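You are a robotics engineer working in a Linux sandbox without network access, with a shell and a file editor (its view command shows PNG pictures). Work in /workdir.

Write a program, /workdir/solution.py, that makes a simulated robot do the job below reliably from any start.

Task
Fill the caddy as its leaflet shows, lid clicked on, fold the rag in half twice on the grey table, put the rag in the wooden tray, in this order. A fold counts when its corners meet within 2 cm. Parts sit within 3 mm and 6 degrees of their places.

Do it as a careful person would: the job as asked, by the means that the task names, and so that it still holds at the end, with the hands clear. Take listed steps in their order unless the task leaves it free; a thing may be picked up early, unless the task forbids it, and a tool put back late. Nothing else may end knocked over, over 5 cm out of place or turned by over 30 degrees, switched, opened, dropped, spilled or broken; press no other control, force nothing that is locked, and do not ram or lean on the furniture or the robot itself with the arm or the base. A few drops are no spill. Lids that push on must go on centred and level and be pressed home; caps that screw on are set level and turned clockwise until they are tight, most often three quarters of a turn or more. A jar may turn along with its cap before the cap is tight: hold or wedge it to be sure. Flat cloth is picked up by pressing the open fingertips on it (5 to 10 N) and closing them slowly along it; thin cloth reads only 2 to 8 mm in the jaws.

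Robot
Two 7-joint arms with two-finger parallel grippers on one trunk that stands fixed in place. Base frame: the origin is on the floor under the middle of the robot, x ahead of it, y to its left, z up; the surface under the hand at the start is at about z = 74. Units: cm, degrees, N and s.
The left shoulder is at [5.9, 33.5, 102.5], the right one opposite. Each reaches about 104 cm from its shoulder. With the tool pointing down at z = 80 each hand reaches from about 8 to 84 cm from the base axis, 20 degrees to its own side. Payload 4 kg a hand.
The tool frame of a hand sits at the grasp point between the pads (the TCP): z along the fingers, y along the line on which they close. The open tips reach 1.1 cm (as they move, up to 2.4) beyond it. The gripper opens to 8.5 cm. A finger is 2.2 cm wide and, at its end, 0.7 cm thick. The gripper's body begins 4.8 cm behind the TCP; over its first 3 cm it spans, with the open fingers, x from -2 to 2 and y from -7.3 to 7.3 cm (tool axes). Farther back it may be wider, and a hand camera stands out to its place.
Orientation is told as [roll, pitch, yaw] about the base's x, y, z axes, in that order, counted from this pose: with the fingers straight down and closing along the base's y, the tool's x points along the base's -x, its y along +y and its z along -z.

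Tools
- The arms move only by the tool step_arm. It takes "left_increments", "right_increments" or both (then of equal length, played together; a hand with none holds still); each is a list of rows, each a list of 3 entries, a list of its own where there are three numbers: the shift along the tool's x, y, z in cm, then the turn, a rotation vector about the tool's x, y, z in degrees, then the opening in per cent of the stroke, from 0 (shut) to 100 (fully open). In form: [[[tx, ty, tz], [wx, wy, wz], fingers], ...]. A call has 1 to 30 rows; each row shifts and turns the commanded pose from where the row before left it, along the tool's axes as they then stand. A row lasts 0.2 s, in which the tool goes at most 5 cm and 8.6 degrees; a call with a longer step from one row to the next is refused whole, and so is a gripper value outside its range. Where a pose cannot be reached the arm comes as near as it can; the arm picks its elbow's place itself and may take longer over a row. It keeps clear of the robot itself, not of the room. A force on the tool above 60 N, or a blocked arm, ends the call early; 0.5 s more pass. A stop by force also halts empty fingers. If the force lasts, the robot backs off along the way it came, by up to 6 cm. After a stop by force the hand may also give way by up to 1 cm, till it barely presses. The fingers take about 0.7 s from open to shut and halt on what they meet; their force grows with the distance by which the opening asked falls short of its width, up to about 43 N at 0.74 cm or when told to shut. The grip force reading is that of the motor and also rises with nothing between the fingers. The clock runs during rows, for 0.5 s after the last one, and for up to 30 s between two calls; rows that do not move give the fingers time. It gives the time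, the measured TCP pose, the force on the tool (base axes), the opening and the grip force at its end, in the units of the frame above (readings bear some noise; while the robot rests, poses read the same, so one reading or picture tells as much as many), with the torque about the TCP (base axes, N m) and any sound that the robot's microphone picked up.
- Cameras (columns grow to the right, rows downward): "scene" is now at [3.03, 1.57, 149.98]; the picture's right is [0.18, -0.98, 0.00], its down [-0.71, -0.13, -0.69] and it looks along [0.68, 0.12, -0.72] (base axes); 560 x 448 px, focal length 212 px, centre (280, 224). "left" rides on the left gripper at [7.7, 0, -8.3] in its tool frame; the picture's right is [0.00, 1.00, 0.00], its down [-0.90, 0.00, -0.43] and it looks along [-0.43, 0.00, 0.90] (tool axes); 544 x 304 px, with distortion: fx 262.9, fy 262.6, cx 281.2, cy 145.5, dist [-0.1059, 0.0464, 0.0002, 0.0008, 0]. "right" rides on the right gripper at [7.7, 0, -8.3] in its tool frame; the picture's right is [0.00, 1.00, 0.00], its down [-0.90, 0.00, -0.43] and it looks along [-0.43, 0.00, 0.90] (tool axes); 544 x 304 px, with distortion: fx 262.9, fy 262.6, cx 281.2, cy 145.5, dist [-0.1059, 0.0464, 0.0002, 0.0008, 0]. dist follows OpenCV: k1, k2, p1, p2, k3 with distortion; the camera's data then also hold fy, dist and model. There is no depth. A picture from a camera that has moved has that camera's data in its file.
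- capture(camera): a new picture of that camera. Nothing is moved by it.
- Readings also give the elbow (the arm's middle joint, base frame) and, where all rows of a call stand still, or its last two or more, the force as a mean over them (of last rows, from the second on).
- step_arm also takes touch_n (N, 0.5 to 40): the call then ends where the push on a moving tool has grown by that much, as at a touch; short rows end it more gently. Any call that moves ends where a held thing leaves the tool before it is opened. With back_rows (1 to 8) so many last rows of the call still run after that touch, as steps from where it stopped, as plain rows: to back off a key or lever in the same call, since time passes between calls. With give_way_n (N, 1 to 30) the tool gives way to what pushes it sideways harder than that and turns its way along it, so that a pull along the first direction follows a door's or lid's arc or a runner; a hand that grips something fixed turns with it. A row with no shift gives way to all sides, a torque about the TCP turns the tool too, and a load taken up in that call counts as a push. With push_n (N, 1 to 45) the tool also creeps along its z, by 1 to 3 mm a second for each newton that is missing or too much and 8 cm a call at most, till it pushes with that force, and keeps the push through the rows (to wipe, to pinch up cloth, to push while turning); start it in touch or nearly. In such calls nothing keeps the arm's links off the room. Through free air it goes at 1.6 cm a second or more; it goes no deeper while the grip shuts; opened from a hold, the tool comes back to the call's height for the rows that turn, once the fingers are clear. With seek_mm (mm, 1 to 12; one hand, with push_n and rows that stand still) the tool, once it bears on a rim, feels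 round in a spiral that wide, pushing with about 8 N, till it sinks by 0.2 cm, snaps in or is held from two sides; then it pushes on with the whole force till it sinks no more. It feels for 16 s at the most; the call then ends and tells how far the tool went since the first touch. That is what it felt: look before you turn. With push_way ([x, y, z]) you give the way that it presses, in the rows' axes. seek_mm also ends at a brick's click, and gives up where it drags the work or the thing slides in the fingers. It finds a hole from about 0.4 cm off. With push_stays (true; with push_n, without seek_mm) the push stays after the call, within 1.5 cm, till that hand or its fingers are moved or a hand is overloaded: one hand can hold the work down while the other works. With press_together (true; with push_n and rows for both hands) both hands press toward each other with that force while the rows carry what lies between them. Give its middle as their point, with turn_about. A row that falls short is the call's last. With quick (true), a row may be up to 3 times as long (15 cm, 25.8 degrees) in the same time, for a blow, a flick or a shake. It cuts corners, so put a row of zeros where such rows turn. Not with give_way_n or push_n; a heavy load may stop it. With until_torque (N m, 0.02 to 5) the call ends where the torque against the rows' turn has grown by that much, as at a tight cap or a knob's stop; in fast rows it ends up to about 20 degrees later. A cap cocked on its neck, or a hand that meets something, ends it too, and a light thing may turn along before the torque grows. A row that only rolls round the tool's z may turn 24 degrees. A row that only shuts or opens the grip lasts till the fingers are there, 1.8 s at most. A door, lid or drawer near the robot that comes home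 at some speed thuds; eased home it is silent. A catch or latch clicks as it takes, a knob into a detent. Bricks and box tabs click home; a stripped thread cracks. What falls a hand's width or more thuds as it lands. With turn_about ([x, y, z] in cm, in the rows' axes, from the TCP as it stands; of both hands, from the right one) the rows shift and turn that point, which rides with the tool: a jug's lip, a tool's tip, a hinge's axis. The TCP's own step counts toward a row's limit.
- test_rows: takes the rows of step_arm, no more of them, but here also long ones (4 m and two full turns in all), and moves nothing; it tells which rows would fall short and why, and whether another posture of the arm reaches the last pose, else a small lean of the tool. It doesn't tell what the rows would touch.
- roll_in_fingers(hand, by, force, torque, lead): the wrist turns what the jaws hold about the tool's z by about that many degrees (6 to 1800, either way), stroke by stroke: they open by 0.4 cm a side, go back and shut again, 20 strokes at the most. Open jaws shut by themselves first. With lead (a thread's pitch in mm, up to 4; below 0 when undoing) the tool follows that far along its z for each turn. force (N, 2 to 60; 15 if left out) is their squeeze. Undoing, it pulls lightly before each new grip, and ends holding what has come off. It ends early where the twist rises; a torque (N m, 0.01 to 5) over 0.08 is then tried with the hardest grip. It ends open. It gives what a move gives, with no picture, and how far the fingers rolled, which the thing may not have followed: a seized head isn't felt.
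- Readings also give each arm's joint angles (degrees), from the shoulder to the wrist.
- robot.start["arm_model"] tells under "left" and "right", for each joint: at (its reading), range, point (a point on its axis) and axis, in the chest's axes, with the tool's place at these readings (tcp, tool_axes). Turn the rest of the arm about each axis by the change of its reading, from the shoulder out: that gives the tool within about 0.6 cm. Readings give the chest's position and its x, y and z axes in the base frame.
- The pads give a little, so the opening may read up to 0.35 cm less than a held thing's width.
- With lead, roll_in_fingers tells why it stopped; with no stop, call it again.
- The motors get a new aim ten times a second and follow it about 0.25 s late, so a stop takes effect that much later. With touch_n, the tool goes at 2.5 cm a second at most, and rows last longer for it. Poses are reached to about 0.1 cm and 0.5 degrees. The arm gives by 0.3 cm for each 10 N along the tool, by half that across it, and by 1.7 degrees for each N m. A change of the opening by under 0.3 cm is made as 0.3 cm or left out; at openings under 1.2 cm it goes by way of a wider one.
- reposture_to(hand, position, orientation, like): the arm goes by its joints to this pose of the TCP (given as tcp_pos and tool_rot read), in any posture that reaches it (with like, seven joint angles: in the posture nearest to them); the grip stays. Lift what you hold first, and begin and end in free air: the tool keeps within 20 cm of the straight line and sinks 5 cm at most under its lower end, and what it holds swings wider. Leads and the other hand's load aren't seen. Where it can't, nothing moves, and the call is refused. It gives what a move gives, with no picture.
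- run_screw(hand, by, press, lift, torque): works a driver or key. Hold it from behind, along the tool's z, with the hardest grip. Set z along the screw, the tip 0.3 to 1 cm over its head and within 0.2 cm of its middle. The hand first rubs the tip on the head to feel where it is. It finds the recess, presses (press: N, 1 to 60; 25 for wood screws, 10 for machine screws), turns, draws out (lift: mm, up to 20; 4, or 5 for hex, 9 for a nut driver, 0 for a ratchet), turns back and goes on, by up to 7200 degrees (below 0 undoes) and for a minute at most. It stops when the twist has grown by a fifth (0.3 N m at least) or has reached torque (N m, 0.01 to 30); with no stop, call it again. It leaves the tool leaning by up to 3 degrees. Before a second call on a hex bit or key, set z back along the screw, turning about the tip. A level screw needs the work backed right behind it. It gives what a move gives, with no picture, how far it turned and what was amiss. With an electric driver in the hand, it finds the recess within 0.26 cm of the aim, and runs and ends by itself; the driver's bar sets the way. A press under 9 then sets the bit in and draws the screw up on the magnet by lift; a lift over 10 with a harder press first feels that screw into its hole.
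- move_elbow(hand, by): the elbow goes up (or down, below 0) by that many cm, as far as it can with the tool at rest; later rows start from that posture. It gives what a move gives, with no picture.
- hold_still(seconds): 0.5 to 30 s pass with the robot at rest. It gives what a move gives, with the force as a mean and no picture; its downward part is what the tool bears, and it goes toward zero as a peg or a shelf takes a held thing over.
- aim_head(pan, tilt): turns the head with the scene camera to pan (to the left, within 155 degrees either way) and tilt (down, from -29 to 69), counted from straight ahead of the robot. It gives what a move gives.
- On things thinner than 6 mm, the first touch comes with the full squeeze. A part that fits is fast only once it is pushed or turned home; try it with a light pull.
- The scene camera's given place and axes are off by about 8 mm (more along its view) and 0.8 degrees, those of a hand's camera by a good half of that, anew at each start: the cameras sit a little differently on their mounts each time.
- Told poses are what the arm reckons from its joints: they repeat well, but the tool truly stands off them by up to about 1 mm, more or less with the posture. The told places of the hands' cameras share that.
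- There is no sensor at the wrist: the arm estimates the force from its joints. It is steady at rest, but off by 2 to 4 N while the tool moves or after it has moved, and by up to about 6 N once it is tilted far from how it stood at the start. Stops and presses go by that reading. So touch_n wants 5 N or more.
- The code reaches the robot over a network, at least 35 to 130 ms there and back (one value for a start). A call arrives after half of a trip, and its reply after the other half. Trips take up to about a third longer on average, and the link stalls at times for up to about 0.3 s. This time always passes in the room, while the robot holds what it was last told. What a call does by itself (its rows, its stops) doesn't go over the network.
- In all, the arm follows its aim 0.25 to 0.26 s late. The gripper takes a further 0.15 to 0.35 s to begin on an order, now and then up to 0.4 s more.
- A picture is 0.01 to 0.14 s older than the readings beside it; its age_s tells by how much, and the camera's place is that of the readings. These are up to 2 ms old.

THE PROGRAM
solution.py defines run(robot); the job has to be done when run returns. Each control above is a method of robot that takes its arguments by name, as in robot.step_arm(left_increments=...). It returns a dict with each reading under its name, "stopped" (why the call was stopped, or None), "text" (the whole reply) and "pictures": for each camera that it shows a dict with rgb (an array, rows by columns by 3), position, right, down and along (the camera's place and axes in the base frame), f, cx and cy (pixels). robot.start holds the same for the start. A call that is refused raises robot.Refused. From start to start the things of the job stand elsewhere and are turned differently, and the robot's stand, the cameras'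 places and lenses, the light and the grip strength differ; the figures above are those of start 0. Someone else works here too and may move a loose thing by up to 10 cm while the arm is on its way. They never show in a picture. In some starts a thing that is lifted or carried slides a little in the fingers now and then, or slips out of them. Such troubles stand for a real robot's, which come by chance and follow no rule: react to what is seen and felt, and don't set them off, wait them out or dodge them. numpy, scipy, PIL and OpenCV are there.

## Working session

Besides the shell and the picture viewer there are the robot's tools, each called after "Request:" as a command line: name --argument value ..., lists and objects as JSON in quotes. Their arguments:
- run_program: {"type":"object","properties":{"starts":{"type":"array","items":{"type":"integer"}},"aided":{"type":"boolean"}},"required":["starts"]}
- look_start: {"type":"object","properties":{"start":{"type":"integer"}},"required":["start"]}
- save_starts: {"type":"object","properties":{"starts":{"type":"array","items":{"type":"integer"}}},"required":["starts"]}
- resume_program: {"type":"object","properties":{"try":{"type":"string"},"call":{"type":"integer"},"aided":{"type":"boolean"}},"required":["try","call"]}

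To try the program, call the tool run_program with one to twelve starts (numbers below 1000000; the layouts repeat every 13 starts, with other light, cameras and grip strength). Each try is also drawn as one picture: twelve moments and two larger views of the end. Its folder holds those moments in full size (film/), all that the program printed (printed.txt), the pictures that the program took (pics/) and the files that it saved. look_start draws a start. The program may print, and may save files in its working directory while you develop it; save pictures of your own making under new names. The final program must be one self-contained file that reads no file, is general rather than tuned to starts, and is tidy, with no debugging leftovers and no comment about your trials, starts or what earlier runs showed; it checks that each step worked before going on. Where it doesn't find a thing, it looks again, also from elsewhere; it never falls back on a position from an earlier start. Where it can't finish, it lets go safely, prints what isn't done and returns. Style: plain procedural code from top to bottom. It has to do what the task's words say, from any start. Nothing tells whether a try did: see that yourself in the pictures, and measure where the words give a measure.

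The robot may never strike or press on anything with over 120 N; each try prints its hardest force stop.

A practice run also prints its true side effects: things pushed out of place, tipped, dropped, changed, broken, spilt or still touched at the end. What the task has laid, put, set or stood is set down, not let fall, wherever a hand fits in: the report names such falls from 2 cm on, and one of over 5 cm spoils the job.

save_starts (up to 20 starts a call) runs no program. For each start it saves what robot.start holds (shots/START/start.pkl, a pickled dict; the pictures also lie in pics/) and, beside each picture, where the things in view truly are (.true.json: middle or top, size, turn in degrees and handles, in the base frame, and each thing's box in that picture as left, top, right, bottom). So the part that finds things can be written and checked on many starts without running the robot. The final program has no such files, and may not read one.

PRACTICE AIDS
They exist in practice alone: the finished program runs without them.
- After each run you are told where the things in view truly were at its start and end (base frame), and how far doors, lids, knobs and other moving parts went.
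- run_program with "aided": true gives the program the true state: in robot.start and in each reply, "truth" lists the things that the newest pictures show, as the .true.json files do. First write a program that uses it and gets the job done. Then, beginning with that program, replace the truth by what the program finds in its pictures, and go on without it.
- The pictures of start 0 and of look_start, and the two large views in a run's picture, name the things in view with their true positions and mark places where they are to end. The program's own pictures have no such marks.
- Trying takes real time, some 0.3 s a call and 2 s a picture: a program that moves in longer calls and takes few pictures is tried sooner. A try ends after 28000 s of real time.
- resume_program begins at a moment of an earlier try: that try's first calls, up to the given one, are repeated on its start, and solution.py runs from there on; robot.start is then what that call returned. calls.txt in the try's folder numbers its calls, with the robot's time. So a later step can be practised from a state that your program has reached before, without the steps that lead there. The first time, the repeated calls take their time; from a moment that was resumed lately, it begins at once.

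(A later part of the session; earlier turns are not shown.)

```bash
cd /workdir && cat lib2.py cl6.py
```

```text
import numpy as np, cv2, pickle, time, builtins
from scipy.spatial.transform import Rotation as Rot
np.set_printoptions(precision=1,suppress=True,linewidth=200)
R0=np.diag([-1.,1,-1]); UP=np.array([0,0,1.])
S={}; CMD={}
class Abort(Exception): pass
def print(*a):
    with open('log.txt','a') as f: builtins.print(*a,file=f)
def rot(r=0,p=0,y=0): return Rot.from_euler('xyz',[r,p,y],degrees=True).as_matrix()@R0
def down(y): return rot(0,0,y)
def about(ax,deg): return Rot.from_rotvec(np.array(ax)*np.radians(deg)).as_matrix()
def pose(h): return np.array(S['r'][h+'_tcp_pos']),rot(*S['r'][h+'_tool_rot'])
def sync(h): CMD[h]=pose(h)
def begin(robot):
    S['r']=robot.start; S['robot']=robot
    for h in ('left','right'): sync(h)
def extra(): return [l[:110] for l in S['r']['text'].split('\n') if l and not l.startswith(('clock','left_','right_','chest','head pan','left joints','right joints','stops so'))]
def show(tag,hs=('left','right'),J=False):
    r=S['r']
    s=f"  {tag} t={r['clock']}"
    for h in hs:
        s+=f" | {h[0]} {r[h+'_tcp_pos']} {r[h+'_tool_rot']} F{r[h+'_wrist_force']} w{r[h+'_width']} {r[h+'_finger_force']}"
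        if J: s+=f" J{np.round(r[h+'_joint angles']).astype(int).tolist()} e{np.round(r[h+'_elbow']).astype(int).tolist()}"
    print(s.replace(', ',' '),extra() or '')
def path(P,step=4.5,turn=8,**kw):
    robot=S['robot']
    cur={h:CMD[h] for h in P}; rows={h:[] for h in P}
    for k in range(len(next(iter(P.values())))):
        n=1
        for h in P:
            n=max(n,int(np.ceil(np.linalg.norm(np.array(P[h][k][0])-cur[h][0])/step)),int(np.ceil(np.degrees(Rot.from_matrix(cur[h][1].T@P[h][k][1]).magnitude())/turn)))
        for h in P:
            p1,Rb,g=P[h][k];p1=np.array(p1,float);p0,R=cur[h]
            rv=Rot.from_matrix(R.T@Rb).as_rotvec()
            for i in range(n):
                rows[h].append([(R.T@(p1-p0)/n).tolist(),np.degrees(rv/n).tolist(),float(g)])
                R=R@Rot.from_rotvec(rv/n).as_matrix()
            cur[h]=(p1,Rb)
    n=len(next(iter(rows.values())))
    for i in range(0,n,30):
        S['r']=robot.step_arm(**{h+'_increments':rows[h][i:i+30] for h in P},**kw)
        if S['r']['stopped'] or 'out of reach' in S['r']['text']:
            if 'touch_n' not in kw:
                print('!!',S['r']['stopped'],extra());show('!!',J=True)
                if not S.get('goon'): raise Abort()
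            break
    for h in P:
        CMD[h]=cur[h]
        if S['r']['stopped'] or 'push_n' in kw or np.linalg.norm(pose(h)[0]-cur[h][0])>.35: sync(h)
    return S['r']
def still(G,**kw):
    S['r']=S['robot'].step_arm(**{h+'_increments':[[[0,0,0],[0,0,0],float(g)] for g in G[h]] for h in G},**kw)
    if 'push_n' in kw or S['r']['stopped']:
        for h in G:
            p,R=pose(h); CMD[h]=(p-UP*0.03*max(0,S['r'][h+'_wrist_force'][2]),CMD[h][1])
    return S['r']
def azi(h,p):
    s=1 if h=='left' else -1
    return -s*np.degrees(np.arctan2(p[1]-33.5*s,p[0]-6))
def home(h,p,yaw):
    s=1 if h=='left' else -1
    q1=azi(h,p);q7=s*(180-yaw)-q1
    S['r']=S['robot'].reposture_to(hand=h,position=list(map(float,p)),orientation=[0,0,float((yaw+180)%360-180)],like=[q1,15,0,100,0,65,float(np.clip(q7,-170,170))])
    CMD[h]=(np.array(p,float),down(yaw))
def yawof(h):
    s=1 if h=='left' else -1
    est=180-s*(S['r'][h+'_joint angles'][6]+azi(h,CMD[h][0]))
    y=np.degrees(np.arctan2(-CMD[h][1][0,1],CMD[h][1][1,1]))
    return est+(y-est+180)%360-180
def go(T,**kw):
    y0={h:yawof(h) for h in T};n=max(1,*[int(np.ceil(abs(T[h][1]-y0[h])/90)) for h in T])
    return path({h:[(CMD[h][0]+(np.array(T[h][0])-CMD[h][0])*(i+1)/n,down(y0[h]+(T[h][1]-y0[h])*(i+1)/n),T[h][2]) for i in range(n)] for h in T},**kw)
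def snap(c,name=None):
    r=S['robot'].capture(camera=c)
    p=r['pictures'][c]
    S['T']={t['name']:t for t in r.get('truth',[])}
    if name: pickle.dump((p,{k:v for k,v in r.items() if k!='pictures'}),open(f'snap_{name}.pkl','wb'))
    return p
def gaps(c): return [round(float(np.linalg.norm(c[i]-c[j])),1) for i,j in ((0,3),(1,2),(0,1),(3,2),(0,2),(1,3))]
def rag(c='left',tag=''):
    snap(c)
    t=S['T'].get('rag')
    if t is None: snap('scene'); t=S['T']['rag']
    c=np.array(t['own_corners'])
    print('  rag',tag,str(t['own_corners']).replace(', ',' '),'top',t['top_z'],t['lies_open'],gaps(c))
    S['open']=t['lies_open'];S['top']=t['top_z']
    return c
def ext(w): return float(np.interp(w,[0,1.73,3.44,5.12,6.84,8.52],[2.42,2.44,2.33,2.08,1.68,1.09]))
def pct(w): return float(np.clip(w/8.52*100,0,100))
def W(h): return S['r'][h+'_width']
def pinch(hs,w,n=7,rows=12):
    g=pct(w)
    still({h:[g]*4 for h in hs},push_n=n);show('push',hs)
    still({h:list(np.linspace(g,0,rows))+[0,0] for h in hs},push_n=n);show('shut',hs)
def frame(v):
    v=np.array([v[0],v[1],0]);v/=np.linalg.norm(v);return v,np.array([-v[1],v[0],0]),np.degrees(np.arctan2(v[1],v[0]))
def tcp(tip,R,w=0):
    z=R[:,2];s=np.linalg.norm(z[:2])
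    return tip-z*ext(w)+UP*1.1*s
def which(robot):
    T={t['name']:t for t in robot.start['truth']}
    c=np.array(T['rag']['own_corners'])
    L=[440,403,405,409,348,311,304,368,-1,397,325,291,407];k=int(round(c[0,0]*10))
    return (L.index(k) if k in L else 8),c,T
EX=np.array([1.,0,0]);EY=np.array([0,1.,0]);HS=('left','right')
SH={'left':np.array([5.9,33.5,102.5]),'right':np.array([5.9,-33.5,102.5])}
def fit(h,p,R,lo=25.5,hi=69):
    for i in range(120):
        v=p-33.3*R[:,2]-SH[h];d=np.linalg.norm(v)
        if lo<=d<=hi: break
        ax=np.cross(R[:,2],v);R=about(ax/np.linalg.norm(ax),.5 if d>hi else -.5)@R
    return R
def tip(h):
    return CMD[h][0]+2.42*CMD[h][1][:,2]
def T_(h,p,R,g=0):
    p=np.array(p,float);R=fit(h,p,R);return (p-2.42*R[:,2],R,g)
def run_(st,L,**kw):
    q=[st(*x) for x in L];path({h:[k[h] for k in q] for h in q[0]},**kw)
def f1E(c,edge,yc,d=3.3,th=75,il=2.3,tl=15,tr=0):
    ex,ey,a=frame(c[3]-c[0]+c[2]-c[1]);c[:,2]=74
    home('left',[45,20,100],a+90);home('right',[45,-22,100],a+270)
    R={'left':down(a+90),'right':down(a+270)}
    G={'left':(c[0]+c[3])/2-il*ey-.1*ex,'right':(c[1]+c[2])/2+3*ey-.1*ex}
    ws=grab(G,R,4.5);C=c.mean(0)-.1*ex
    Z=about(UP,th);F=np.array([edge-d,yc,0])+Z@[13.5,-18.1,0];y=F[1]-9
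    P=F-Z@[4,0,0]
    def st(x,y,z,t,f):
        Q=about(UP,t-a);return {h:T_(h,np.array([x,y,74+z])+Q@(G[h]-C),Q@about(ey,f*(tl if h=='left' else tr))@R[h]) for h in G}
    run_(st,[(C[0]-4,C[1],9,a,0),(edge-2,y,16,0,0)],step=3)
    run_(st,[(edge-2,y,11,0,0),(edge+6,y,9,th*.3,0),(edge+12,y+1.5,7.5,th*.7,.3),(P[0],P[1],4.5,th,.7),(F[0],F[1],1.2,th,1)],step=2);show('laid',J=True)
    h='right';still({h:[28]*3})
    path({h:[(CMD[h][0]+UP*3,CMD[h][1],28)]},step=1)
    path({h:[(CMD[h][0]+UP*12-[6,8,0],CMD[h][1],28)]})
    c=rag('left')
    print('= fold1E',ws,Z.T@(c[0]-c[3]),Z.T@(c[1]-c[2]),S['top'],'corner',c[0]-[edge,yc,74],c[3]-[edge,yc,74])
    return c
def pad(L,R,w,n=UP,g=None):
    y=R[:,1]*np.sign(R[:,1]@n)
    return (np.array(L,float)-ext(w)*R[:,2]+y*w/2,R,pct(w if g is None else g))
def held(c,idx,h):
    p,R=pose(h);t=p+2.42*R[:,2]
    return ' '.join(str(R.T@(c[i]-t)) for i in idx)
def scoop(x,y,tau=48,w=8,low=-2.6,top=.2):
    h='right';Rf=lambda t:about(EX,t)@down(180)
    R=fit(h,np.array([x,y,74.]),Rf(tau),25)
    go({h:([x+12,y-12,96],180,pct(w))})
    path({h:[pad((x+2,y-6,86),Rf(20),w),pad((x,y-5,77),Rf(32),w),pad((x,y-4.5,74+low),Rf(38),w)]});show('down',[h],J=True)
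    path({h:[pad((x,y-.5,74+low),R,w)]},step=2);snap(h)
    path({h:[pad((x,y-.5,73),R,w),pad((x,y,74+top),R,w)]},step=.8);show('scooped',[h],J=True);snap(h)
    ws=[8,7,6,5,4,3,2.3,1.6,1,.5,0,0,0]
    path({h:[pad((x,y,74+top),R,ws[i],UP,ws[min(i+1,12)]) for i in range(13)]});show('shut',[h])
    return W(h)
def let_go(back,up=(.3,3)):
    L=tip('right');R=CMD['right'][1];pl=CMD['left']
    path({'right':[pad(L,R,w,UP,g) for w,g in((0,.8),(.8,1.6),(1.6,2.4),(2.4,2.4),(2.4,2.4))],'left':[(pl[0],pl[1],28)]*5})
    path({'right':[pad(L+back*2.5+up[0]*UP,R,2.4),pad(L+back*4.5+up[1]*UP,R,2.4)],'left':[(pl[0]+UP*2,pl[1],28),(pl[0]+UP*5,pl[1],28)]},step=.8)
    return L
def rep(tag,u,cam='right'):
    c=rag(cam);print('= '+tag,rel(c,u),'MAX',max(gaps(c)),S['top'],S['open']);return c
def f2F(c,edge,ye,tau=48,b=2,xg=2.2,th=75,hc=15,reach=21.5):
    P=(c[0]+c[3])/2;P[2]=74
    w=scoop(edge-xg,P[1]+b,tau);c=rag('right');o=f'= grip {w} {held(c,(0,3),"right")}'
    TR=tip('right');TR[2]=74;D=tip('left')-TR;D[2]=0
    Z=about(UP,th);u=Z@-EY;nv=Z@EX;O=np.array([edge,ye,74.]);B=np.array([u,nv,UP])
    def st(s,z,ta,lean,n=0):
        p=O+s*u+n*nv+z*UP
        return {'right':T_('right',p,about(EX,ta)@down(180)),'left':T_('left',p+D,Z@about(EX,-lean)@about(EY,12)@down(90))}
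    s0,n0,_=B@(TR-O)
    run_(st,[(s0,3,tau,0,n0),(s0+1,14,40,5,n0),(-3,35,30,10)],step=3);show('up',J=True)
    c=rag('right');f=lambda c,i:' '.join(str(B@(c[k]-O)) for k in i)
    print(o,'up',[W(h) for h in HS],held(c,(0,3),'right'),'tail',f(c,(1,2)))
    run_(st,[(-3,22,30,10),(8,hc+2,30,0),(reach,hc,30,0)],step=2.5);show('combed',J=True)
    c=rag('right');snap('left');snap('scene');print('= combed',f(c,(1,2)))
    E=B@((c[1]+c[2])/2-O);bu,bn,_=B@(TR-P)
    r=16-bu;sf=E[0]+bu+r;n=E[1]+bn
    run_(st,[(sf-r*np.sin(t),1.1+(r-.5)*np.cos(t),30+15*t/1.57,5*t/1.57,n) for t in np.radians([10,30,50,70,82,90])],step=1.5);show('laid',J=True)
    c=rag('right');print('= laid',f(c,(0,1,2,3)),'b %.1f %.1f'%(bu,bn));snap('left')
    L=let_go(-EY)
    path({'right':[T_('right',L-EY*12+16*UP+8*EX,down(180),28)],'left':[(CMD['left'][0]+UP*14+8*EX,down(90+th),28)]})
    c=rep('FOLD',u);snap('left')
    return c
def slide(c,edge,th=75,d=3.3,n=5):
    Z=about(UP,th);u=Z@-EY;nv=Z@EX;P=c.mean(0);P[2]=74;h='left';R=down(90+th);G=P+5*u+6.5*nv
    dx=edge-d-P[0]
    path({h:[(G+UP*10,R,90),(G+UP*2.8,R,90)]});still({h:[90]*8},push_n=n);show('press',[h])
    path({h:[(CMD[h][0]+dx*EX,R,90)]},step=.6,push_n=n);show('slid',[h])
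    path({h:[(CMD[h][0]+UP*14,R,90)]})
    c=rep('slid',u,'left');print('=   at',c.mean(0)-P-[dx,0,0])
    return c
def transfer(c,edge,T,th=75,tau=48,b=2,xg=2.2,w=5,th3=82):
    Z=about(UP,th);u=Z@-EY;nv=Z@EX;P=c.mean(0);P[2]=74
    G={'left':P+15.8*u+2.6*nv};R={'left':about(u,-10)@down(180+th)}
    go({'left':(G['left']+10*nv+20*UP,180+th,pct(w))})
    ws=scoop(edge-xg,P[1]+b,tau);c=rag('right');o=f'= grip {ws} {held(c,range(4),"right")}'
    ws=grab(G,R,w);snap('left')
    TR=tip('right');TR[2]=74;D=G['left']-TR-.7*u
    t=np.array(T['wooden tray'].get('top') or T['wooden tray']['centre']);Z3=about(UP,th3);u3=Z3@-EY;n3=Z3@EX;F=t-7*u3-5*n3;F[2]=74
    def st(p,z,tt,ta,lean):
        Q=about(UP,tt-th);p=p+z*UP
        return {'right':T_('right',p,about(EX,ta)@down(180)),'left':T_('left',p+Q@D,about(EX,lean)@Q@R['left'])}
    run_(st,[(TR,3,th,tau,0),(TR+2*EX+5*EY,10,th,45,5),(TR+6*EX+9*EY,19,th3,40,10)],step=2.5);show('lifted',J=True)
    c=rag('right');snap('scene');print(o,ws,'up',[W(h) for h in HS],held(c,range(4),'right'))
    run_(st,[(F+14*n3,19,th3,55,20),(F+14*n3,14,th3,60,20),(F+10*n3,10,th3,55,20),(F+4*n3,5,th3,45,15),(F,1.7,th3,35,10)],step=2);show('in',J=True)
    rep('in',u3);snap('left')
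    back=-CMD['right'][1][:,2]*[1,1,0];L=let_go(back/np.linalg.norm(back)*.7,(1.5,5))
    path({'right':[T_('right',L-EY*20+18*UP,about(EX,20)@down(180),28)],'left':[(CMD['left'][0]+UP*14,CMD['left'][1],28)]})
    c=rep('TRAY',u3,'left');snap('right')
    return c
```

```bash
cd /workdir && cat cl2.py cloth.py
```

```text
def grab(G,R,w,n=7,tag=''):
    g=pct(w)
    path({h:[(tcp(G[h],R[h],w)+12*UP,R[h],g),(tcp(G[h],R[h],w)+1*UP,R[h],g)] for h in G});show('above',list(G),J=True)
    pinch(list(G),w,n)
    return [W(h) for h in G]
def f1A(c,edge):
    ex,ey,a=frame(c[3]-c[0]+c[2]-c[1]);c[:,2]=74
    home('left',[45,20,100],a+270);home('right',[45,-22,100],a+90)
    R={'left':down(a-90),'right':down(a+90)}
    G={'left':(c[0]+c[3])/2-3*ey-.1*ex,'right':(c[1]+c[2])/2+3*ey-.1*ex}
    ws=grab(G,R,4.5)
    arc(G,R,ex,[(-4,9,0),(-20,16,0)],step=2)
    arc(G,R,ex,[(-20,11,0),(-12,9,0),(-3,5,15),(1,1.2,20)],step=1.5);show('laid',J=True)
    release(list(G));c=rag('left')
    print('= fold1A',ws,c[0]-c[3],c[1]-c[2],S['top'])
    return c
def f1B(c,edge,io=3.5,ic=2.5,t=18,w=4.5):
    ex,ey,a=frame(c[3]-c[0]+c[2]-c[1]);c[:,2]=74
    home('left',[45,20,100],a+180);home('right',[40,-22,100],a+180)
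    G={'left':(c[2]+c[3])/2-ic*ex,'right':(c[1]+c[0])/2+io*ex}
    R={'left':about(ey,-t)@down(a+180),'right':about(ey,-6)@down(a+180)}
    path({h:[(tcp(G[h],R[h],w)+16*UP-4*ex,R[h],pct(w))] for h in G})
    ws=grab(G,R,w)
    G={h:G[h]-1*ex for h in G}
    arc(G,R,ey,[(-4,9,0),(-14,19,0)],step=2);show('lift',J=True)
    c=rag('left');print('= hang1',rel(c,ey),'z %.1f'%(c[:,2].mean()-93))
    arc(G,R,ey,[(-6,14,0),(2,7,10),(9,1.2,20)],step=1.5);show('laid',J=True)
    release(list(G));c=rag('left')
    print('= fold1B',ws,c[0]-c[1],c[3]-c[2],S['top'])
    return c
def comb(G,R,C,edge,T,L,yc,tilt=20,low=10):
    carry(G,R,C,[(edge-3,yc,L+1,T,0)],step=2,turn=5);show('out',J=True)
    carry(G,R,C,[(edge-3,yc,low,T,0),(edge+6,yc,low-2,T,0),(edge+L-3,yc,4.5,T,tilt*.7),(edge+L+3,yc,1.2,T,tilt)],step=1.5);show('laid',J=True)
    f=np.array([1.,0,0])
    c=rag('left','laid');print('= laid',rel(c,f),max(gaps(c)))
    release(list(G))
    c=rag('left','end');print('= end ',rel(c,f),'MAX',max(gaps(c)),'top',S['top'],S['open'],'at',c.mean(0)-[edge,yc,74])
    return c
def f2A(c,edge,yc,w=5,io=1,ic=2.3):
    e=c[0]+c[3]-c[1]-c[2];ex,ey,a=frame([e[1],-e[0]]);m=c.mean(0);m[2]=74
    R={'left':about(ey,7)@down(a+180),'right':about(ey,-16)@down(a+180)}
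    G={'right':m+io*ex,'left':m+(14.6-ic)*ex};g=pct(w)
    go({'right':(G['right']-14*ey-8*ex+22*UP,a+180,g),'left':(G['left']+10*ey+22*UP,a+180,g)})
    path({h:[(tcp(G[h],R[h],w)+18*UP+(10 if h=='left' else -14)*ey,R[h],g)] for h in G})
    ws=grab(G,R,w);C=(G['left']+G['right'])/2;S['axis']=ex
    carry(G,R,C,[(C[0],C[1],4,0,0)],step=.7);carry(G,R,C,[(C[0],C[1],19,0,0)],step=2)
    c=rag('left','hang');print('= hang',ws,[W(h) for h in G],rel(c,-ey),'z %.1f'%(c[:,2].mean()-93))
    return comb(G,R,C,edge,90-a,18,yc)
def f2B(c,edge,yc,w=5,io=2.5,ic=2.5):
    ex,ey,a=frame(c[3]-c[0]+c[2]-c[1]);m=c.mean(0);m[2]=74
    G={'right':m+io*ey,'left':m+(17.6-ic)*ey};g=pct(w)
    R={'left':about(ex,-6)@down(a-90),'right':about(ex,6)@down(a+90)}
    go({'right':(G['right']-12*ey+22*UP,a+90,g),'left':(G['left']+10*ey+22*UP,a+270,g)})
    ws=grab(G,R,w);C=(G['left']+G['right'])/2;S['axis']=ey
    carry(G,R,C,[(C[0],C[1],4,0,0)],step=.7);carry(G,R,C,[(C[0],C[1],16,0,0)],step=2)
    c=rag('left','hang');print('= hang',ws,[W(h) for h in G],rel(c,ex),'z %.1f'%(c[:,2].mean()-90))
    return comb(G,R,C,edge,-a,15,yc)
def views(m):
    go({'right':([35,-30,105],90,50)})
    go({'left':(m+[0,0,22],180,100)});snap('left','top')
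    go({'left':(m+[4,-6,10],180,100)});snap('left','near')
def pinch(hs,w,n=7,rows=12,unload=False):
    g=pct(w)
    still({h:[g]*8 for h in hs},push_n=n);show('push',hs)
    still({h:list(np.linspace(g,0,rows))+[0,0] for h in hs},push_n=n);show('shut',hs)
    if unload:
        path({h:[(CMD[h][0]+UP*z,CMD[h][1],0) for z in (.1,.2,.3,.4,.5,.5,.5,.5)] for h in hs});show('unload',hs)
def arc(G,R,f,pts,g=0,**kw):
    ax=np.cross(UP,f)
    P={h:[] for h in G}
    for h in G:
        for s,z,t in pts:
            Rt=about(ax,t)@R[h];P[h].append((G[h]+s*f+z*UP-2.42*Rt[:,2],Rt,g))
    path(P,**kw)
def release(hs,g=28):
    still({h:[g]*3 for h in hs})
    path({h:[(CMD[h][0]-CMD[h][1][:,2]*5,CMD[h][1],g)] for h in hs},step=1)
    path({h:[(CMD[h][0]+UP*14,CMD[h][1],g)] for h in hs})
def rel(c,f):
    B=np.array([f,np.cross(UP,f),UP]);m=c.mean(0)
    return ' '.join('(%+.1f %+.1f %+.1f)'%tuple(B@(x-m)) for x in c)
def fold(G,R,f,L,up,dn,w,n=7,tag='',**kw):
    g=pct(w)
    path({h:[(tcp(G[h],R[h],w)+12*UP,R[h],g),(tcp(G[h],R[h],w)+1*UP,R[h],g)] for h in G});show('above',J=True)
    pinch(list(G),w,n,**kw);o=f'{tag} w={[W(h) for h in G]}'
    arc(G,R,f,up,step=2);show('lift',J=True)
    c=rag('left','hang'+tag);o+=f'{[W(h) for h in G]} hang {rel(c,f)} z{c[:,2].mean()-74-up[-1][1]:.1f}'
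    arc(G,R,f,dn,step=1.5);show('laid',J=True)
    c=rag('left','laid'+tag);o+=f'\n=      laid {rel(c,f)} {max(gaps(c))}'
    release(list(G))
    c=rag('left','end'+tag);snap('right');o+=f'\n=      end  {rel(c,f)} MAX {max(gaps(c))} top {S["top"]} {S["open"]}'
    S['o']=o
    return c
def optionI(c,w=5,io=1,ic=2.5,t=6,n=7,bias=0,**kw):
    ex,ey,a=frame(c[3]-c[0]+c[2]-c[1]);c[:,2]=74
    home('left',[45,20,100],a+270);home('right',[45,-22,100],a+90)
    G={'left':(c[0]+c[3])/2-3*ey-.4*ex,'right':(c[1]+c[2])/2+3*ey-.2*ex}
    c=fold(G,{'left':down(a-90),'right':down(a+90)},ex,15,[(-4,9,0),(-16,16,0)],[(-10,11,0),(-3,5,20),(1,1.2,30)],4.5,tag='1')
    print('= fold1',c[0]-c[3],c[1]-c[2],S['top'])
    e=c[0]+c[3]-c[1]-c[2];ex,ey,a=frame([e[1],-e[0]]);m=c.mean(0)+bias*ey;m[2]=74
    R={'left':about(ey,t)@down(a+180),'right':about(ey,-t)@down(a)}
    G={'right':m+io*ex,'left':m+(14.6-ic)*ex}
    go({'right':(G['right']-14*ey-3*ex+22*UP,a+360,50),'left':(G['left']+10*ey+22*UP,a+180,50)})
    return fold(G,R,-ey,18,[(-4,9,0),(-18,20,0)],[(-6,15,0),(4,7,10),(11,1.2,20)],w,n,tag='2',**kw)
def optionII(c,w=5,io=3,ic=3,n=7,bias=0,**kw):
    ex,ey,a=frame(c[3]-c[0]+c[2]-c[1]);c[:,2]=74
    home('left',[45,20,100],a+180);home('right',[40,-22,100],a+180)
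    G={'left':(c[2]+c[3])/2-4.5*ex,'right':(c[1]+c[0])/2+5*ex}
    R={'left':about(ey,-10)@down(a+180),'right':down(a+180)}
    go({'right':(G['right']+20*UP,a+180,50),'left':(G['left']+20*UP,a+180,50)})
    c=fold(G,R,-ey,18,[(-4,9,0),(-14,19,0)],[(-6,14,0),(2,7,10),(9,1.2,20)],4.5,tag='1')
    print('= fold1',c[0]-c[1],c[3]-c[2],S['top'])
    ex,ey,a=frame(c[3]-c[0]+c[2]-c[1]);m=c.mean(0)+bias*ex;m[2]=74
    G={'left':m-io*ey,'right':m-(17.6-ic)*ey}
    go({'right':(G['right']-8*ey+22*UP,a+90,50),'left':(G['left']+8*ey+22*UP,a+270,50)})
    return fold(G,{'left':down(a-90),'right':down(a+90)},ex,15,[(-4,9,0),(-21,17,0)],[(-21,11,0),(-12,9,0),(-3,5,20),(2,1.2,30)],w,n,tag='2',**kw)
def carry(G,R,C0,pts,g=0,**kw):
    # pts: (x, y, z, turn about the vertical, lay tilt); C0 is the middle between the finger tips
    P={h:[] for h in G}
    for x,y,z,yaw,t in pts:
        Z=about(UP,yaw);T=about(S['axis'],t)
        for h in G:
            Rt=Z@T@R[h];P[h].append((np.array([x,y,74+z])+Z@(G[h]-C0)-2.42*Rt[:,2],Rt,g))
    return path(P,**kw)
def second(c,edge,w=6,io=1,ic=2.3,t=6,n=7,bias=.25,yc=3,turn=90,tilt=30,low=11,**kw):
    e=c[0]+c[3]-c[1]-c[2];ex,ey,a=frame([e[1],-e[0]]);m=c.mean(0)+bias*ey;m[2]=74
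    R={'left':about(ey,t)@down(a+180),'right':about(ey,-t)@down(a)}
    G={'right':m+io*ex,'left':m+(14.6-ic)*ex};g=pct(w)
    go({'right':(G['right']-14*ey-3*ex+22*UP,a+360,g),'left':(G['left']+10*ey+22*UP,a+180,g)})
    path({h:[(tcp(G[h],R[h],w)+12*UP,R[h],g),(tcp(G[h],R[h],w)+1*UP,R[h],g)] for h in G});show('above',J=True)
    pinch(list(G),w,n,**kw)
    c1=rag('left');sg=-np.sign((c-c.mean(0))@ey)
    print('= pinch w',[(W(h),S['r'][h+'_finger_force']) for h in G],'in',sg*((c1-c)@ey),'left',-sg*((c1-m)@ey),'top',S['top'])
    C=(G['left']+G['right'])/2;S['axis']=ex
    carry(G,R,C,[(C[0],C[1],4,0,0)],step=.7)
    carry(G,R,C,[(C[0],C[1],19,0,0)],step=2)
    c=rag('left','hang');print('= hang w',[(W(h),S['r'][h+'_finger_force']) for h in G],rel(c,-ey),'z %.1f'%(c[:,2].mean()-93),'top',S['top'])
    T=turn-a
    carry(G,R,C,[(edge-3,yc,19,T,0)],step=2,turn=5);show('turned',J=True)
    carry(G,R,C,[(edge-3,yc,low,T,0),(edge+6,yc,low-2,T,0),(edge+15,yc,5,T,tilt*.7),(edge+21,yc,1.2,T,tilt)],step=1.5);show('laid',J=True)
    f=about(UP,T)@-ey
    c=rag('left','laid');print('= laid',rel(c,f),max(gaps(c)))
    release(list(G))
    c=rag('left','end');snap('right');print('= end ',rel(c,f),'MAX',max(gaps(c)),'top',S['top'],S['open'])
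    return c
def first(c,edge):
    ex,ey,a=frame(c[3]-c[0]+c[2]-c[1]);c[:,2]=74
    home('left',[45,20,100],a+270);home('right',[45,-22,100],a+90)
    R={'left':down(a-90),'right':down(a+90)}
    G={'left':(c[0]+c[3])/2-3*ey+.2*ex,'right':(c[1]+c[2])/2+3*ey+.2*ex}
    c=fold(G,R,ex,15,[(-4,9,0),(-20,16,0)],[(-20,11,0),(-12,9,0),(-3,5,20),(2,1.2,30)],5.6,tag='1')
    print('= fold1',c[0]-c[3],c[1]-c[2],S['top'])
    return c
```

```bash
cd /workdir && cat cl8.py cl9.py; cat mock.py geo.py sm.py
```

```text
def scoop(x,y,tau=45,w=8,low=-3.0,top=0.):
    h='right';Rf=lambda t:about(EX,t)@down(180)
    while np.linalg.norm(np.array([x,y-.5,74.])-33.3*Rf(tau)[:,2]-SH[h])<24.6: tau-=1
    R=Rf(tau)
    go({h:([x+10,y-10,96],180,pct(w))})
    path({h:[pad((x-.5,y-5,86),Rf(20),w),pad((x-.5,y-4.5,79),Rf(28),w)]})
    path({h:[pad((x-.3,y-4.5,76),Rf(tau-13),w),pad((x-.2,y-4,74+low),Rf(tau-9),w)]},step=1.5);show('down',[h],J=True)
    path({h:[pad((x,y-.5,74+low),R,w),pad((x,y-.5,73),R,w),pad((x,y,74+top),R,w)]},step=1);show('scooped',[h],J=True);snap(h)
    ws=[8,7,6,5,4,3,2.3,1.6,1,.5,0,0,0]
    path({h:[pad((x,y,74+top),R,ws[i],UP,ws[min(i+1,12)]) for i in range(13)]});show('shut',[h])
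    return W(h),tau
def f2H(c,edge,ye,b=2,xg=2.8,th=75,th2=88,hc=15,reach=22.5,off=.2,r=15.3):
    P=(c[0]+c[3])/2;P[2]=74
    w,tau=scoop(edge-xg,P[1]+b);c=rag('right');o=f'= grip {w} {tau} {held(c,(0,3),"right")}'
    TR=tip('right');TR[2]=74;D=about(UP,th2-th)@(tip('left')-TR);D[2]=0
    Z=about(UP,th2);u=Z@-EY;nv=Z@EX;O=np.array([edge,ye,74.]);B=np.array([u,nv,UP]);du,dn,_=B@D;dn-=.6
    def st(s,z,ta,lean,al,n=0,t=th2):
        p=O+s*u+n*nv+z*UP;al=np.radians(al)
        return {'right':T_('right',p,about(EX,ta)@down(180)),'left':T_('left',p+about(UP,t-th2)@(dn*nv+du*(np.cos(al)*u-np.sin(al)*UP)),about(UP,t)@about(EX,-lean)@about(EY,12)@down(90))}
    s0,n0,_=B@(TR-O)
    run_(st,[(s0,3,tau,0,0,n0,th),(s0+1,14,40,5,40,n0,th),(-3,30,30,10,80,2),(-6,36,30,10,80,2)],step=3);show('up',J=True)
    c=rag('right');f=lambda c,i:' '.join(str(B@(c[k]-O)) for k in i)
    print(o,'up',[W(h) for h in HS],held(c,(0,3),'right'),'tail',f(c,(1,2)),'D %.1f %.1f'%(du,dn))
    run_(st,[(-6,22,30,10,80,2),(0,hc+3,30,5,90,2),(10,hc,30,0,100,2),(reach,hc,30,0,100,2)],step=2.5);show('combed',J=True)
    c=rag('right');snap('scene');o='= combed '+f(c,(1,2))
    E=B@((c[1]+c[2])/2-O);bu=.7;bn=3.0
    sf=E[0]+bu+off+r+.5
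    A=lambda L:[(sf-r*np.sin(t),1.2+(r-.8)*np.cos(t),30+(tau-30)*t/1.57,5*t/1.57,80*np.cos(t),2+(E[1]+bn-2)*min(1,t)) for t in np.radians(L)]
    run_(st,A([10,30,50]),step=1.5);c=rag('right');o+=' mid '+f(c,(1,2))
    run_(st,A([70,82]),step=1.5);c=rag('right');o+=' low '+f(c,(1,2))
    q=A([90])[0];run_(st,[(q[0]-.5,)+q[1:]],step=.8);show('laid',J=True)
    c=rag('right');print(o,'\n= laid',f(c,(0,1,2,3)))
    L=let_go(-EY)
    path({'right':[T_('right',L-EY*12+16*UP+8*EX,down(180),28)],'left':[(CMD['left'][0]+UP*14+8*EX,down(90+th2),28)]})
    c=rep('FOLD',u);print('=  ',f(c,(0,1,2,3)));snap('left')
    return c
def slide(c,edge,yt,th=88,d=3.3,n=5):
    Z=about(UP,th);u=Z@-EY;nv=Z@EX;P=c.mean(0);P[2]=74;h='left';R=down(90+th);G=P+5*u+6.5*nv
    m=np.array([edge-d-P[0],yt-P[1],0])
    path({h:[(G+UP*10,R,90),(G+UP*2.8,R,90)]});still({h:[90]*8},push_n=n);show('press',[h])
    path({h:[(CMD[h][0]+m,R,90)]},step=.6,push_n=n);show('slid',[h])
    path({h:[(CMD[h][0]+UP*14,R,90)]})
    c=rep('slid',u,'left');print('=   at',c.mean(0)-P-m)
    return c
def transfer(c,edge,T,th=88,b=2,xg=2.8,w=5,inner=14.3):
    Z=about(UP,th);u=Z@-EY;nv=Z@EX;P=c.mean(0);P[0]-=74-P[2];P[2]=74;h='left'
    G=P+(inner+w/2)*u+2.6*nv;R=about(u,-8)@down(180+th)
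    go({h:(G+10*nv+20*UP,180+th,pct(w))})
    ws,tau=scoop(edge-xg,P[1]+b);c=rag('right');o=f'= grip {ws} {tau} {held(c,range(4),"right")}'
    g=pct(w)
    path({h:[(tcp(G,R,w)+12*UP,R,g),(tcp(G,R,w)+1.5*UP,R,g)]});still({h:[g]*8},push_n=6);show('push');snap('left')
    p=CMD[h][0]
    path({h:[(p-u*(w-x)/2,R,pct(max(0,x-.4))) for x in list(np.linspace(w,.6,12))+[.6,.6]]},push_n=6);still({h:[0,0]});show('shut');snap('left')
    c=rag('right');o+=f' pinch {W(h)} {held(c,range(4),"right")}'
    TR=tip('right');TR[2]=74;D=tip('left')-TR-.8*u;D[2]=0
    t=np.array(T['wooden tray'].get('top') or T['wooden tray']['centre']);F=t-7.5*u-4.5*nv;F[2]=74
    def st(p,z,ta,lean):
        p=p+z*UP
        return {'right':T_('right',p,about(EX,ta)@down(180)),'left':T_('left',p+D,about(EX,lean)@R)}
    run_(st,[(TR,3,tau,0),(TR+2*EX+5*EY,10,45,5),(TR+6*EX+9*EY,19,40,10)],step=2.5);show('lifted',J=True)
    c=rag('right');snap('scene');print(o,'\n=   up',[W(h) for h in HS],held(c,range(4),'right'))
    run_(st,[(F+14*nv,19,55,20),(F+14*nv,14,60,20),(F+10*nv,10,55,20),(F+4*nv,5,45,15),(F,1.7,35,10)],step=2);show('in',J=True)
    rep('in',u);snap('left')
    back=-CMD['right'][1][:,2]*[1,1,0];L=let_go(back/np.linalg.norm(back)*.7,(1.5,5))
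    path({'right':[T_('right',L-EY*20+18*UP,about(EX,20)@down(180),28)],'left':[(CMD['left'][0]+UP*14,CMD['left'][1],28)]})
    c=rep('TRAY',u,'left');snap('right')
    return c
def f2I(c,edge,ye,b=2,xg=2.8,th=75,th2=88,hc=15,reach=22.5,off=.8,slack=.25,dz=0,bn=2.9):
    P=(c[0]+c[3])/2;P[2]=74
    w,tau=scoop(edge-xg,P[1]+b);c=rag('right');o=f'= grip {w} {tau} {held(c,(0,3),"right")}'
    TR=tip('right');TR[2]=74;D=about(UP,th2-th)@(tip('left')-TR);D[2]=0
    Z=about(UP,th2);u=Z@-EY;nv=Z@EX;O=np.array([edge,ye,74.]);B=np.array([u,nv,UP]);du,dn,_=B@D;dn-=slack
    def st(s,z,ta,lean,dz,n=0,t=th2):
        p=O+s*u+n*nv+z*UP
        return {'right':T_('right',p,about(EX,ta)@down(180)),'left':T_('left',p+about(UP,t-th2)@(dn*nv+du*u)+dz*UP,about(UP,t)@about(EX,-lean)@about(EY,12)@down(90))}
    s0,n0,_=B@(TR-O)
    run_(st,[(s0,3,tau,0,0,n0,th),(s0+1,14,40,5,dz,n0,th),(-3,30,30,10,dz),(-6,36,30,10,dz)],step=3);show('up',J=True)
    c=rag('right');f=lambda c,i:' '.join(str(B@(c[k]-O)) for k in i);d=lambda c:B@(c[1]-c[2])
    o+=f" F{S['r']['right_wrist_force'][1]} up {d(c)}"
    run_(st,[(-6,22,30,10,dz),(0,hc+3,30,5,dz),(10,hc,30,0,dz),(reach,hc,30,0,dz)],step=2.5);show('combed',J=True)
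    c=rag('right');snap('scene');E=B@((c[1]+c[2])/2-O);o+=f' combed {d(c)} E{E[:2]}'
    m=lambda c:(B@((c[1]+c[2])/2-O)-E)[:2];tp=lambda c:(B@((c[0]+c[3])/2-O)-E)[:2]
    n=E[1]+bn;t=th2-np.degrees((E[1]+bn)/34)*0
    run_(st,[(E[0]+s,z,ta,le,q,n*k) for s,z,ta,le,q,k in [(14.5,14.2,33,0,0,.2),(10,11.8,37,2,0,.5),(6,7.8,40,4,.3,.8),(3.2,3.5,tau,5,.8,1)]],step=1.5)
    c=rag('right');o+=f'\n=    tail moved {m(c)}'
    run_(st,[(E[0]+off+.9,1.9,tau,5,1.2,n),(E[0]+off,1.6,tau,5,1.2,n),(E[0]+off,1.2,tau,5,.8,n)],step=.7);show('laid',J=True)
    c=rag('right');o+=f' {m(c)} top {tp(c)}'
    L=let_go(-EY)
    path({'right':[T_('right',L-EY*12+16*UP+8*EX,down(180),28)],'left':[(CMD['left'][0]+UP*14+8*EX,down(90+th2),28)]})
    c=rag('right');snap('left');print(o,'free',m(c),tp(c),'ERR',tp(c)-m(c),'03',(B@(c[0]-c[3]))[:2],'12',d(c)[:2],'MAX',max(gaps(c)))
    return c
import sys,os,pickle,json,runpy,copy,numpy as np
from scipy.spatial.transform import Rotation as Rot
R0=np.diag([-1.,1,-1])
class Refused(Exception): pass
class M:
    Refused=Refused
    def __init__(s,k):
        s.start=pickle.load(open(f'/workdir/shots/{k%13}/start.pkl','rb'))
        s.truth=json.load(open(f'/workdir/shots/{k%13}/pics/000_scene.true.json'))['things'];s.start['truth']=s.truth
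        s.r=copy.deepcopy(s.start);s.r['text']='';s.r['stopped']=None
    def step_arm(s,**kw):
        n=set()
        for h in ('left','right'):
            rows=kw.get(h+'_increments')
            if rows is None: continue
            json.dumps(rows);assert 1<=len(rows)<=30;n.add(len(rows))
            p=np.array(s.r[h+'_tcp_pos']);R=Rot.from_euler('xyz',s.r[h+'_tool_rot'],degrees=True).as_matrix()@R0
            for t,w,g in rows:
                q=3 if kw.get('quick') else 1
                assert np.linalg.norm(t)<=5*q and np.linalg.norm(w)<=8.6*q and 0<=g<=100,(t,w,g)
                p=p+R@t;R=R@Rot.from_rotvec(w,degrees=True).as_matrix()
            s.r[h+'_tcp_pos']=p.round(2).tolist();s.r[h+'_tool_rot']=Rot.from_matrix(R@R0).as_euler('xyz',degrees=True).round(1).tolist();s.r[h+'_width']=round(max(.4,g*.0852),2)
        assert len(n)==1
        s.r['clock']=round(s.r['clock']+.5+.2*n.pop(),1)
        return copy.copy(s.r)
    def reposture_to(s,hand,position,orientation,like=None):
        json.dumps([position,orientation,like]);s.r[hand+'_tcp_pos']=position;s.r[hand+'_tool_rot']=orientation
        if like: s.r[hand+'_joint angles']=like
        return copy.copy(s.r)
    def capture(s,camera): return {'pictures':s.r['pictures'],'truth':s.truth}
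    def __getattr__(s,n): return lambda **kw: copy.copy(s.r)
for k in sys.argv[1:]:
    d=f'/tmp/mock_start{k}';os.makedirs(d,exist_ok=True);os.chdir(d)
    if os.path.exists('log.txt'): os.remove('log.txt')
    m=M(int(k));runpy.run_path('/workdir/solution.py')['run'](m);print('mock ok',k,m.r['clock'])
import pickle,glob,sys
exec(''.join(open('src/'+f).read() for f in ('a_head.py','b_motion.py','c_camera.py','d_find.py')))
np.set_printoptions(precision=2,suppress=True,linewidth=200)
NAMES={'caddy':'paste caddy','jar':'paste jar','lid':'jar lid','damper':'sponge damper','brush':'round brush'}
def load(run,s):
    state['tint']={};state['fix']={'right':np.zeros(6),'scene':np.zeros(6),'left':np.zeros(6)};V={};state['pose']={}
    for f in sorted(glob.glob(f'runs/{run}_start{s}/snap_*.pkl')):
        p,r=pickle.load(open(f,'rb'));n=f.split('snap_')[1][:-4]
        v=develop(p,'scene' if 'dist' not in p else 'right');v['T']={t['name']:t for t in r.get('truth',[])};v['r']=r;V[n]=v
        if 'fix' in r: state['fix']=r['fix']
    return V
def get(V,tag): return [V[n] for n in V if n.endswith(tag) or n.startswith(tag)][0]
def tpose(t,dz=None): return np.array([*t['centre'][:2],t['centre'][2]-(t['size'][2]/2 if dz is None else dz),0,0,t['yaw']],float)
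def big(v,k=4): return cv2.resize(np.clip(v['rgb'][...,::-1],0,255).astype(np.uint8),None,fx=k,fy=k,interpolation=cv2.INTER_CUBIC)
def draw(v,shape,pose,im=None,k=4,col=(0,0,255),edges=0):
    if im is None: im=big(v,k)
    pts,n=outline(v,shape,pose);px=to_pixels(v,placed(pts,pose))
    for q in px: cv2.circle(im,tuple(np.round((q+.5)*k-.5).astype(int).tolist()),1,col,-1)
    if edges:
        o=find_edges(v,px,n,shape['contrast'],edges)
        for q in (px+n*o[:,None])[np.isfinite(o)]: cv2.circle(im,tuple(np.round((q+.5)*k-.5).astype(int).tolist()),1,(0,255,0),-1)
    return im
def crop(im,v,P,w,h,k=4):
    q=to_pixels(v,np.array(P,float))*k;x=int(np.clip(q[0]-w/2,0,im.shape[1]-w));y=int(np.clip(q[1]-h/2,0,im.shape[0]-h));return im[y:y+h,x:x+w]
import sys,glob,pickle,cv2
from mont import mont
ims=[]
for a in sys.argv[4:]:
    r,s,idx=a.split(':')
    for i in idx.split(','):
        f=glob.glob(f'runs/{r}_start{s}/snap_{int(i):02d}_*.pkl')[0]
        im=pickle.load(open(f,'rb'))[0]['rgb'][...,::-1].copy();cv2.putText(im,f.split('snap_')[1][:-4],(5,16),0,.5,(0,0,255),1);ims.append(im)
mont(ims,int(sys.argv[2]),'v/'+sys.argv[1]+'.png',float(sys.argv[3]))
```

View /workdir/start0/pics/000_scene.png

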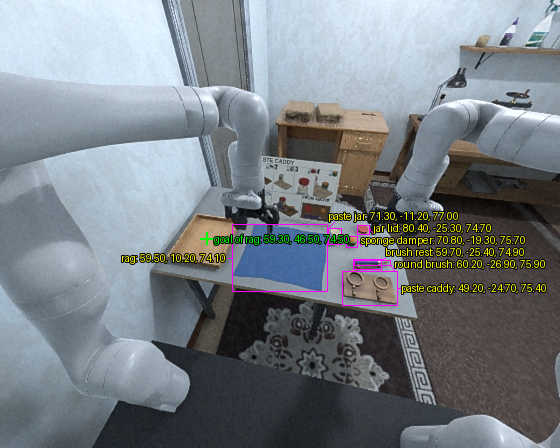

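```bash
cd /workdir && ls runs | tail -30; ls runs/031_start47; cat g10.py g11.py; cat main.py
```

```text
026_start0
026_start1
026_start10
026_start3
026_start4
026_start6
027_start0
027_start1
027_start10
027_start3
027_start4
027_start6
028_start1
028_start10
028_start14
028_start19
028_start23
028_start27
028_start32
028_start36
028_start6
029_start0
029_start1
029_start2
029_start5
030_start39
030_start40
030_start47
031_start40
031_start47
calls.txt
film
film.png
log.txt
pics
printed.txt
snap_01_run.pkl
snap_02_survey.pkl
snap_03_survey.pkl
snap_04_calibrate.pkl
snap_05_calibrate.pkl
snap_06_calibrate.pkl
snap_07_read_label.pkl
snap_08_read_label.pkl
snap_09_hover_over.pkl
snap_10_line_up.pkl
snap_11_hover_over.pkl
snap_12_line_up.pkl
snap_13_hover_over.pkl
snap_14_line_up.pkl
snap_15_run.pkl
solution.py
from geo import *
rng=np.random.default_rng(0)
def calib(views,pose):
    ways=np.vstack([SLIDE,TURN]);fix=np.zeros(6)
    for reach in (30,20,12,6,3,2):
        state['fix']['right']=fix
        pairs,shares=zip(*[match(v,SHAPES['caddy'],pose,reach) for v in views])
        st=solve(lambda s:np.concatenate([misses(p,pose+s[6:]@ways,fix+s[:6]) for p in pairs]),np.r_[[.5]*6,1,1,1],reach/2)
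        pose,fix=pose+st[6:]@ways,fix+st[:6]
    state['fix']['right']=fix;return pose,shares
for run,s in (('029',1),('029',5),('031',40),('031',47)):
    V=load(run,s);vs=[V[n] for n in list(V)[:6] if 'cal' in n or 'wide' in n or 'survey' in n];t=tpose(vs[0]['T']['paste caddy'])
    p,sh=calib(vs,t+[.7,-.5,0,0,0,2]);print(run,s,'calib',(p-t)[[0,1,5]],state['fix']['right'],np.array(sh))
    for name in NAMES:
        o=''
        for n,v in V.items():
            if NAMES[name] not in v['T'] or v['camera']!='right' or int(n[:2])>41: continue
            t=tpose(v['T'][NAMES[name]]);px=to_pixels(v,t[:3]+Z)
            if np.linalg.norm(v['position']-t[:3])>26 or not(20<px[1]<(260 if 'line' in n or 'above' in n else 190) and abs(px[0]-280)<(200 if name=='caddy' else 40)): continue
            if name=='caddy' and not any(k in n for k in('line','above','is_in')): continue
            ways=np.vstack([SLIDE,TURN]) if name=='caddy' else np.vstack([SLIDE,RISE]+[TURN]*(name=='brush'))
            p,q=fit(v,SHAPES[name],t+np.r_[rng.normal(0,.25,2),0,0,0,0],ways);R=pointing(bearing(v['axes'][0])-90)*[1,1,-1]
            o+=f" {n[:4]}:{q:.2f}{R.T@(p-t)[:3]}"
        print('  ',name,o.replace('  ',' ').replace('0.','.'))
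    v=[V[n] for n in V if 'survey' in n][:2]
    if v: t=tpose(v[0]['T']['paste jar']);print('  jar spot',spot(v,'jar',t,30)-t,state['score'])
from geo import *
from scipy.optimize import minimize
exec(open('g10.py').read().split('for run,s')[0].split('import *')[1])
D=[]
for run,s in (('029',1),('029',5),('029',0),('029',2),('031',40),('031',47)):
    V=load(run,s);vs=[V[n] for n in list(V)[:6] if 'cal' in n or 'wide' in n or 'survey' in n];t=tpose(vs[0]['T']['paste caddy'])
    p,sh=calib(vs,t);D.append((V,state['fix']['right'].copy(),p))
def cost(sh,name,tags,own=False):
    c=[]
    for V,f,p in D:
        state['fix']['right']=f
        for n,v in list(V.items())[:29]:
            if any(t in n for t in tags) and name in v['T']:
                pose=p if own else tpose(v['T'][name]);pts,nr=outline(v,sh,pose);px=to_pixels(v,placed(pts,pose))
                if np.linalg.norm(v['position']-pose[:3])>36: continue
                o=find_edges(v,px,nr,sh['contrast'],4)
                c+=list(np.minimum(np.nan_to_num(o,nan=9)**2,5)[(px[:,1]>8)&(px[:,1]<180)&(abs(px[:,0]-272)<260)])
    return np.mean(c)
def opt(mk,name,tags,d0,own=False):
    d0=np.array(d0,float)
    r=minimize(lambda d:cost(mk(*d),name,tags,own),d0,method='Nelder-Mead',options=dict(initial_simplex=np.vstack([d0,d0+.1*np.eye(len(d0))]),xatol=.005,fatol=.002,maxfev=120));print(name,r.x,round(r.fun,2))
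opt(lambda r,z:{'pieces':[],'holes':[turned([(r,z)],-5,2)],'contrast':(1,0,-1)},'paste caddy',['cal'],[2.6,2.8],True)
opt(lambda r,z:{'pieces':[],'holes':[turned([(r,z)],5,2)],'contrast':(1,0,-1)},'paste caddy',['cal'],[2.2,2.3],True)
opt(lambda r,a,b,z,r2:{'pieces':[turned([(.35*r,a+.05),(.8*r,a+.3),(r,a+.7),(r2,b)])[:,::-1]+z*Z],'contrast':(-1,0,1)},'round brush',['_'],[.7,-7.5,2.5,.7,.7])
rows=[]
for (V,f,p),ns in ((D[0],('25','29')),(D[1],('25','27'))):
    state['fix']['right']=f
    for n in ns:
        v=get(V,n);t=v['T']['round brush'];rows.append(crop(draw(v,SHAPES['brush'],tpose(t),k=4,edges=4),v,t['centre'],300,1000,4))
cv2.imwrite('v/a.png',np.hstack(rows))
def run(robot):
    import os
    begin(robot);k=int(os.getcwd().split('start')[-1])
    s,c,T=which(robot)
    S['edge']=T['grey table']['top'][0]-29;S['ty']=T['grey table']['top'][1]
    print('== start',k)
    try: caddy(T)
    except Abort: snap('right');snap('scene')
```

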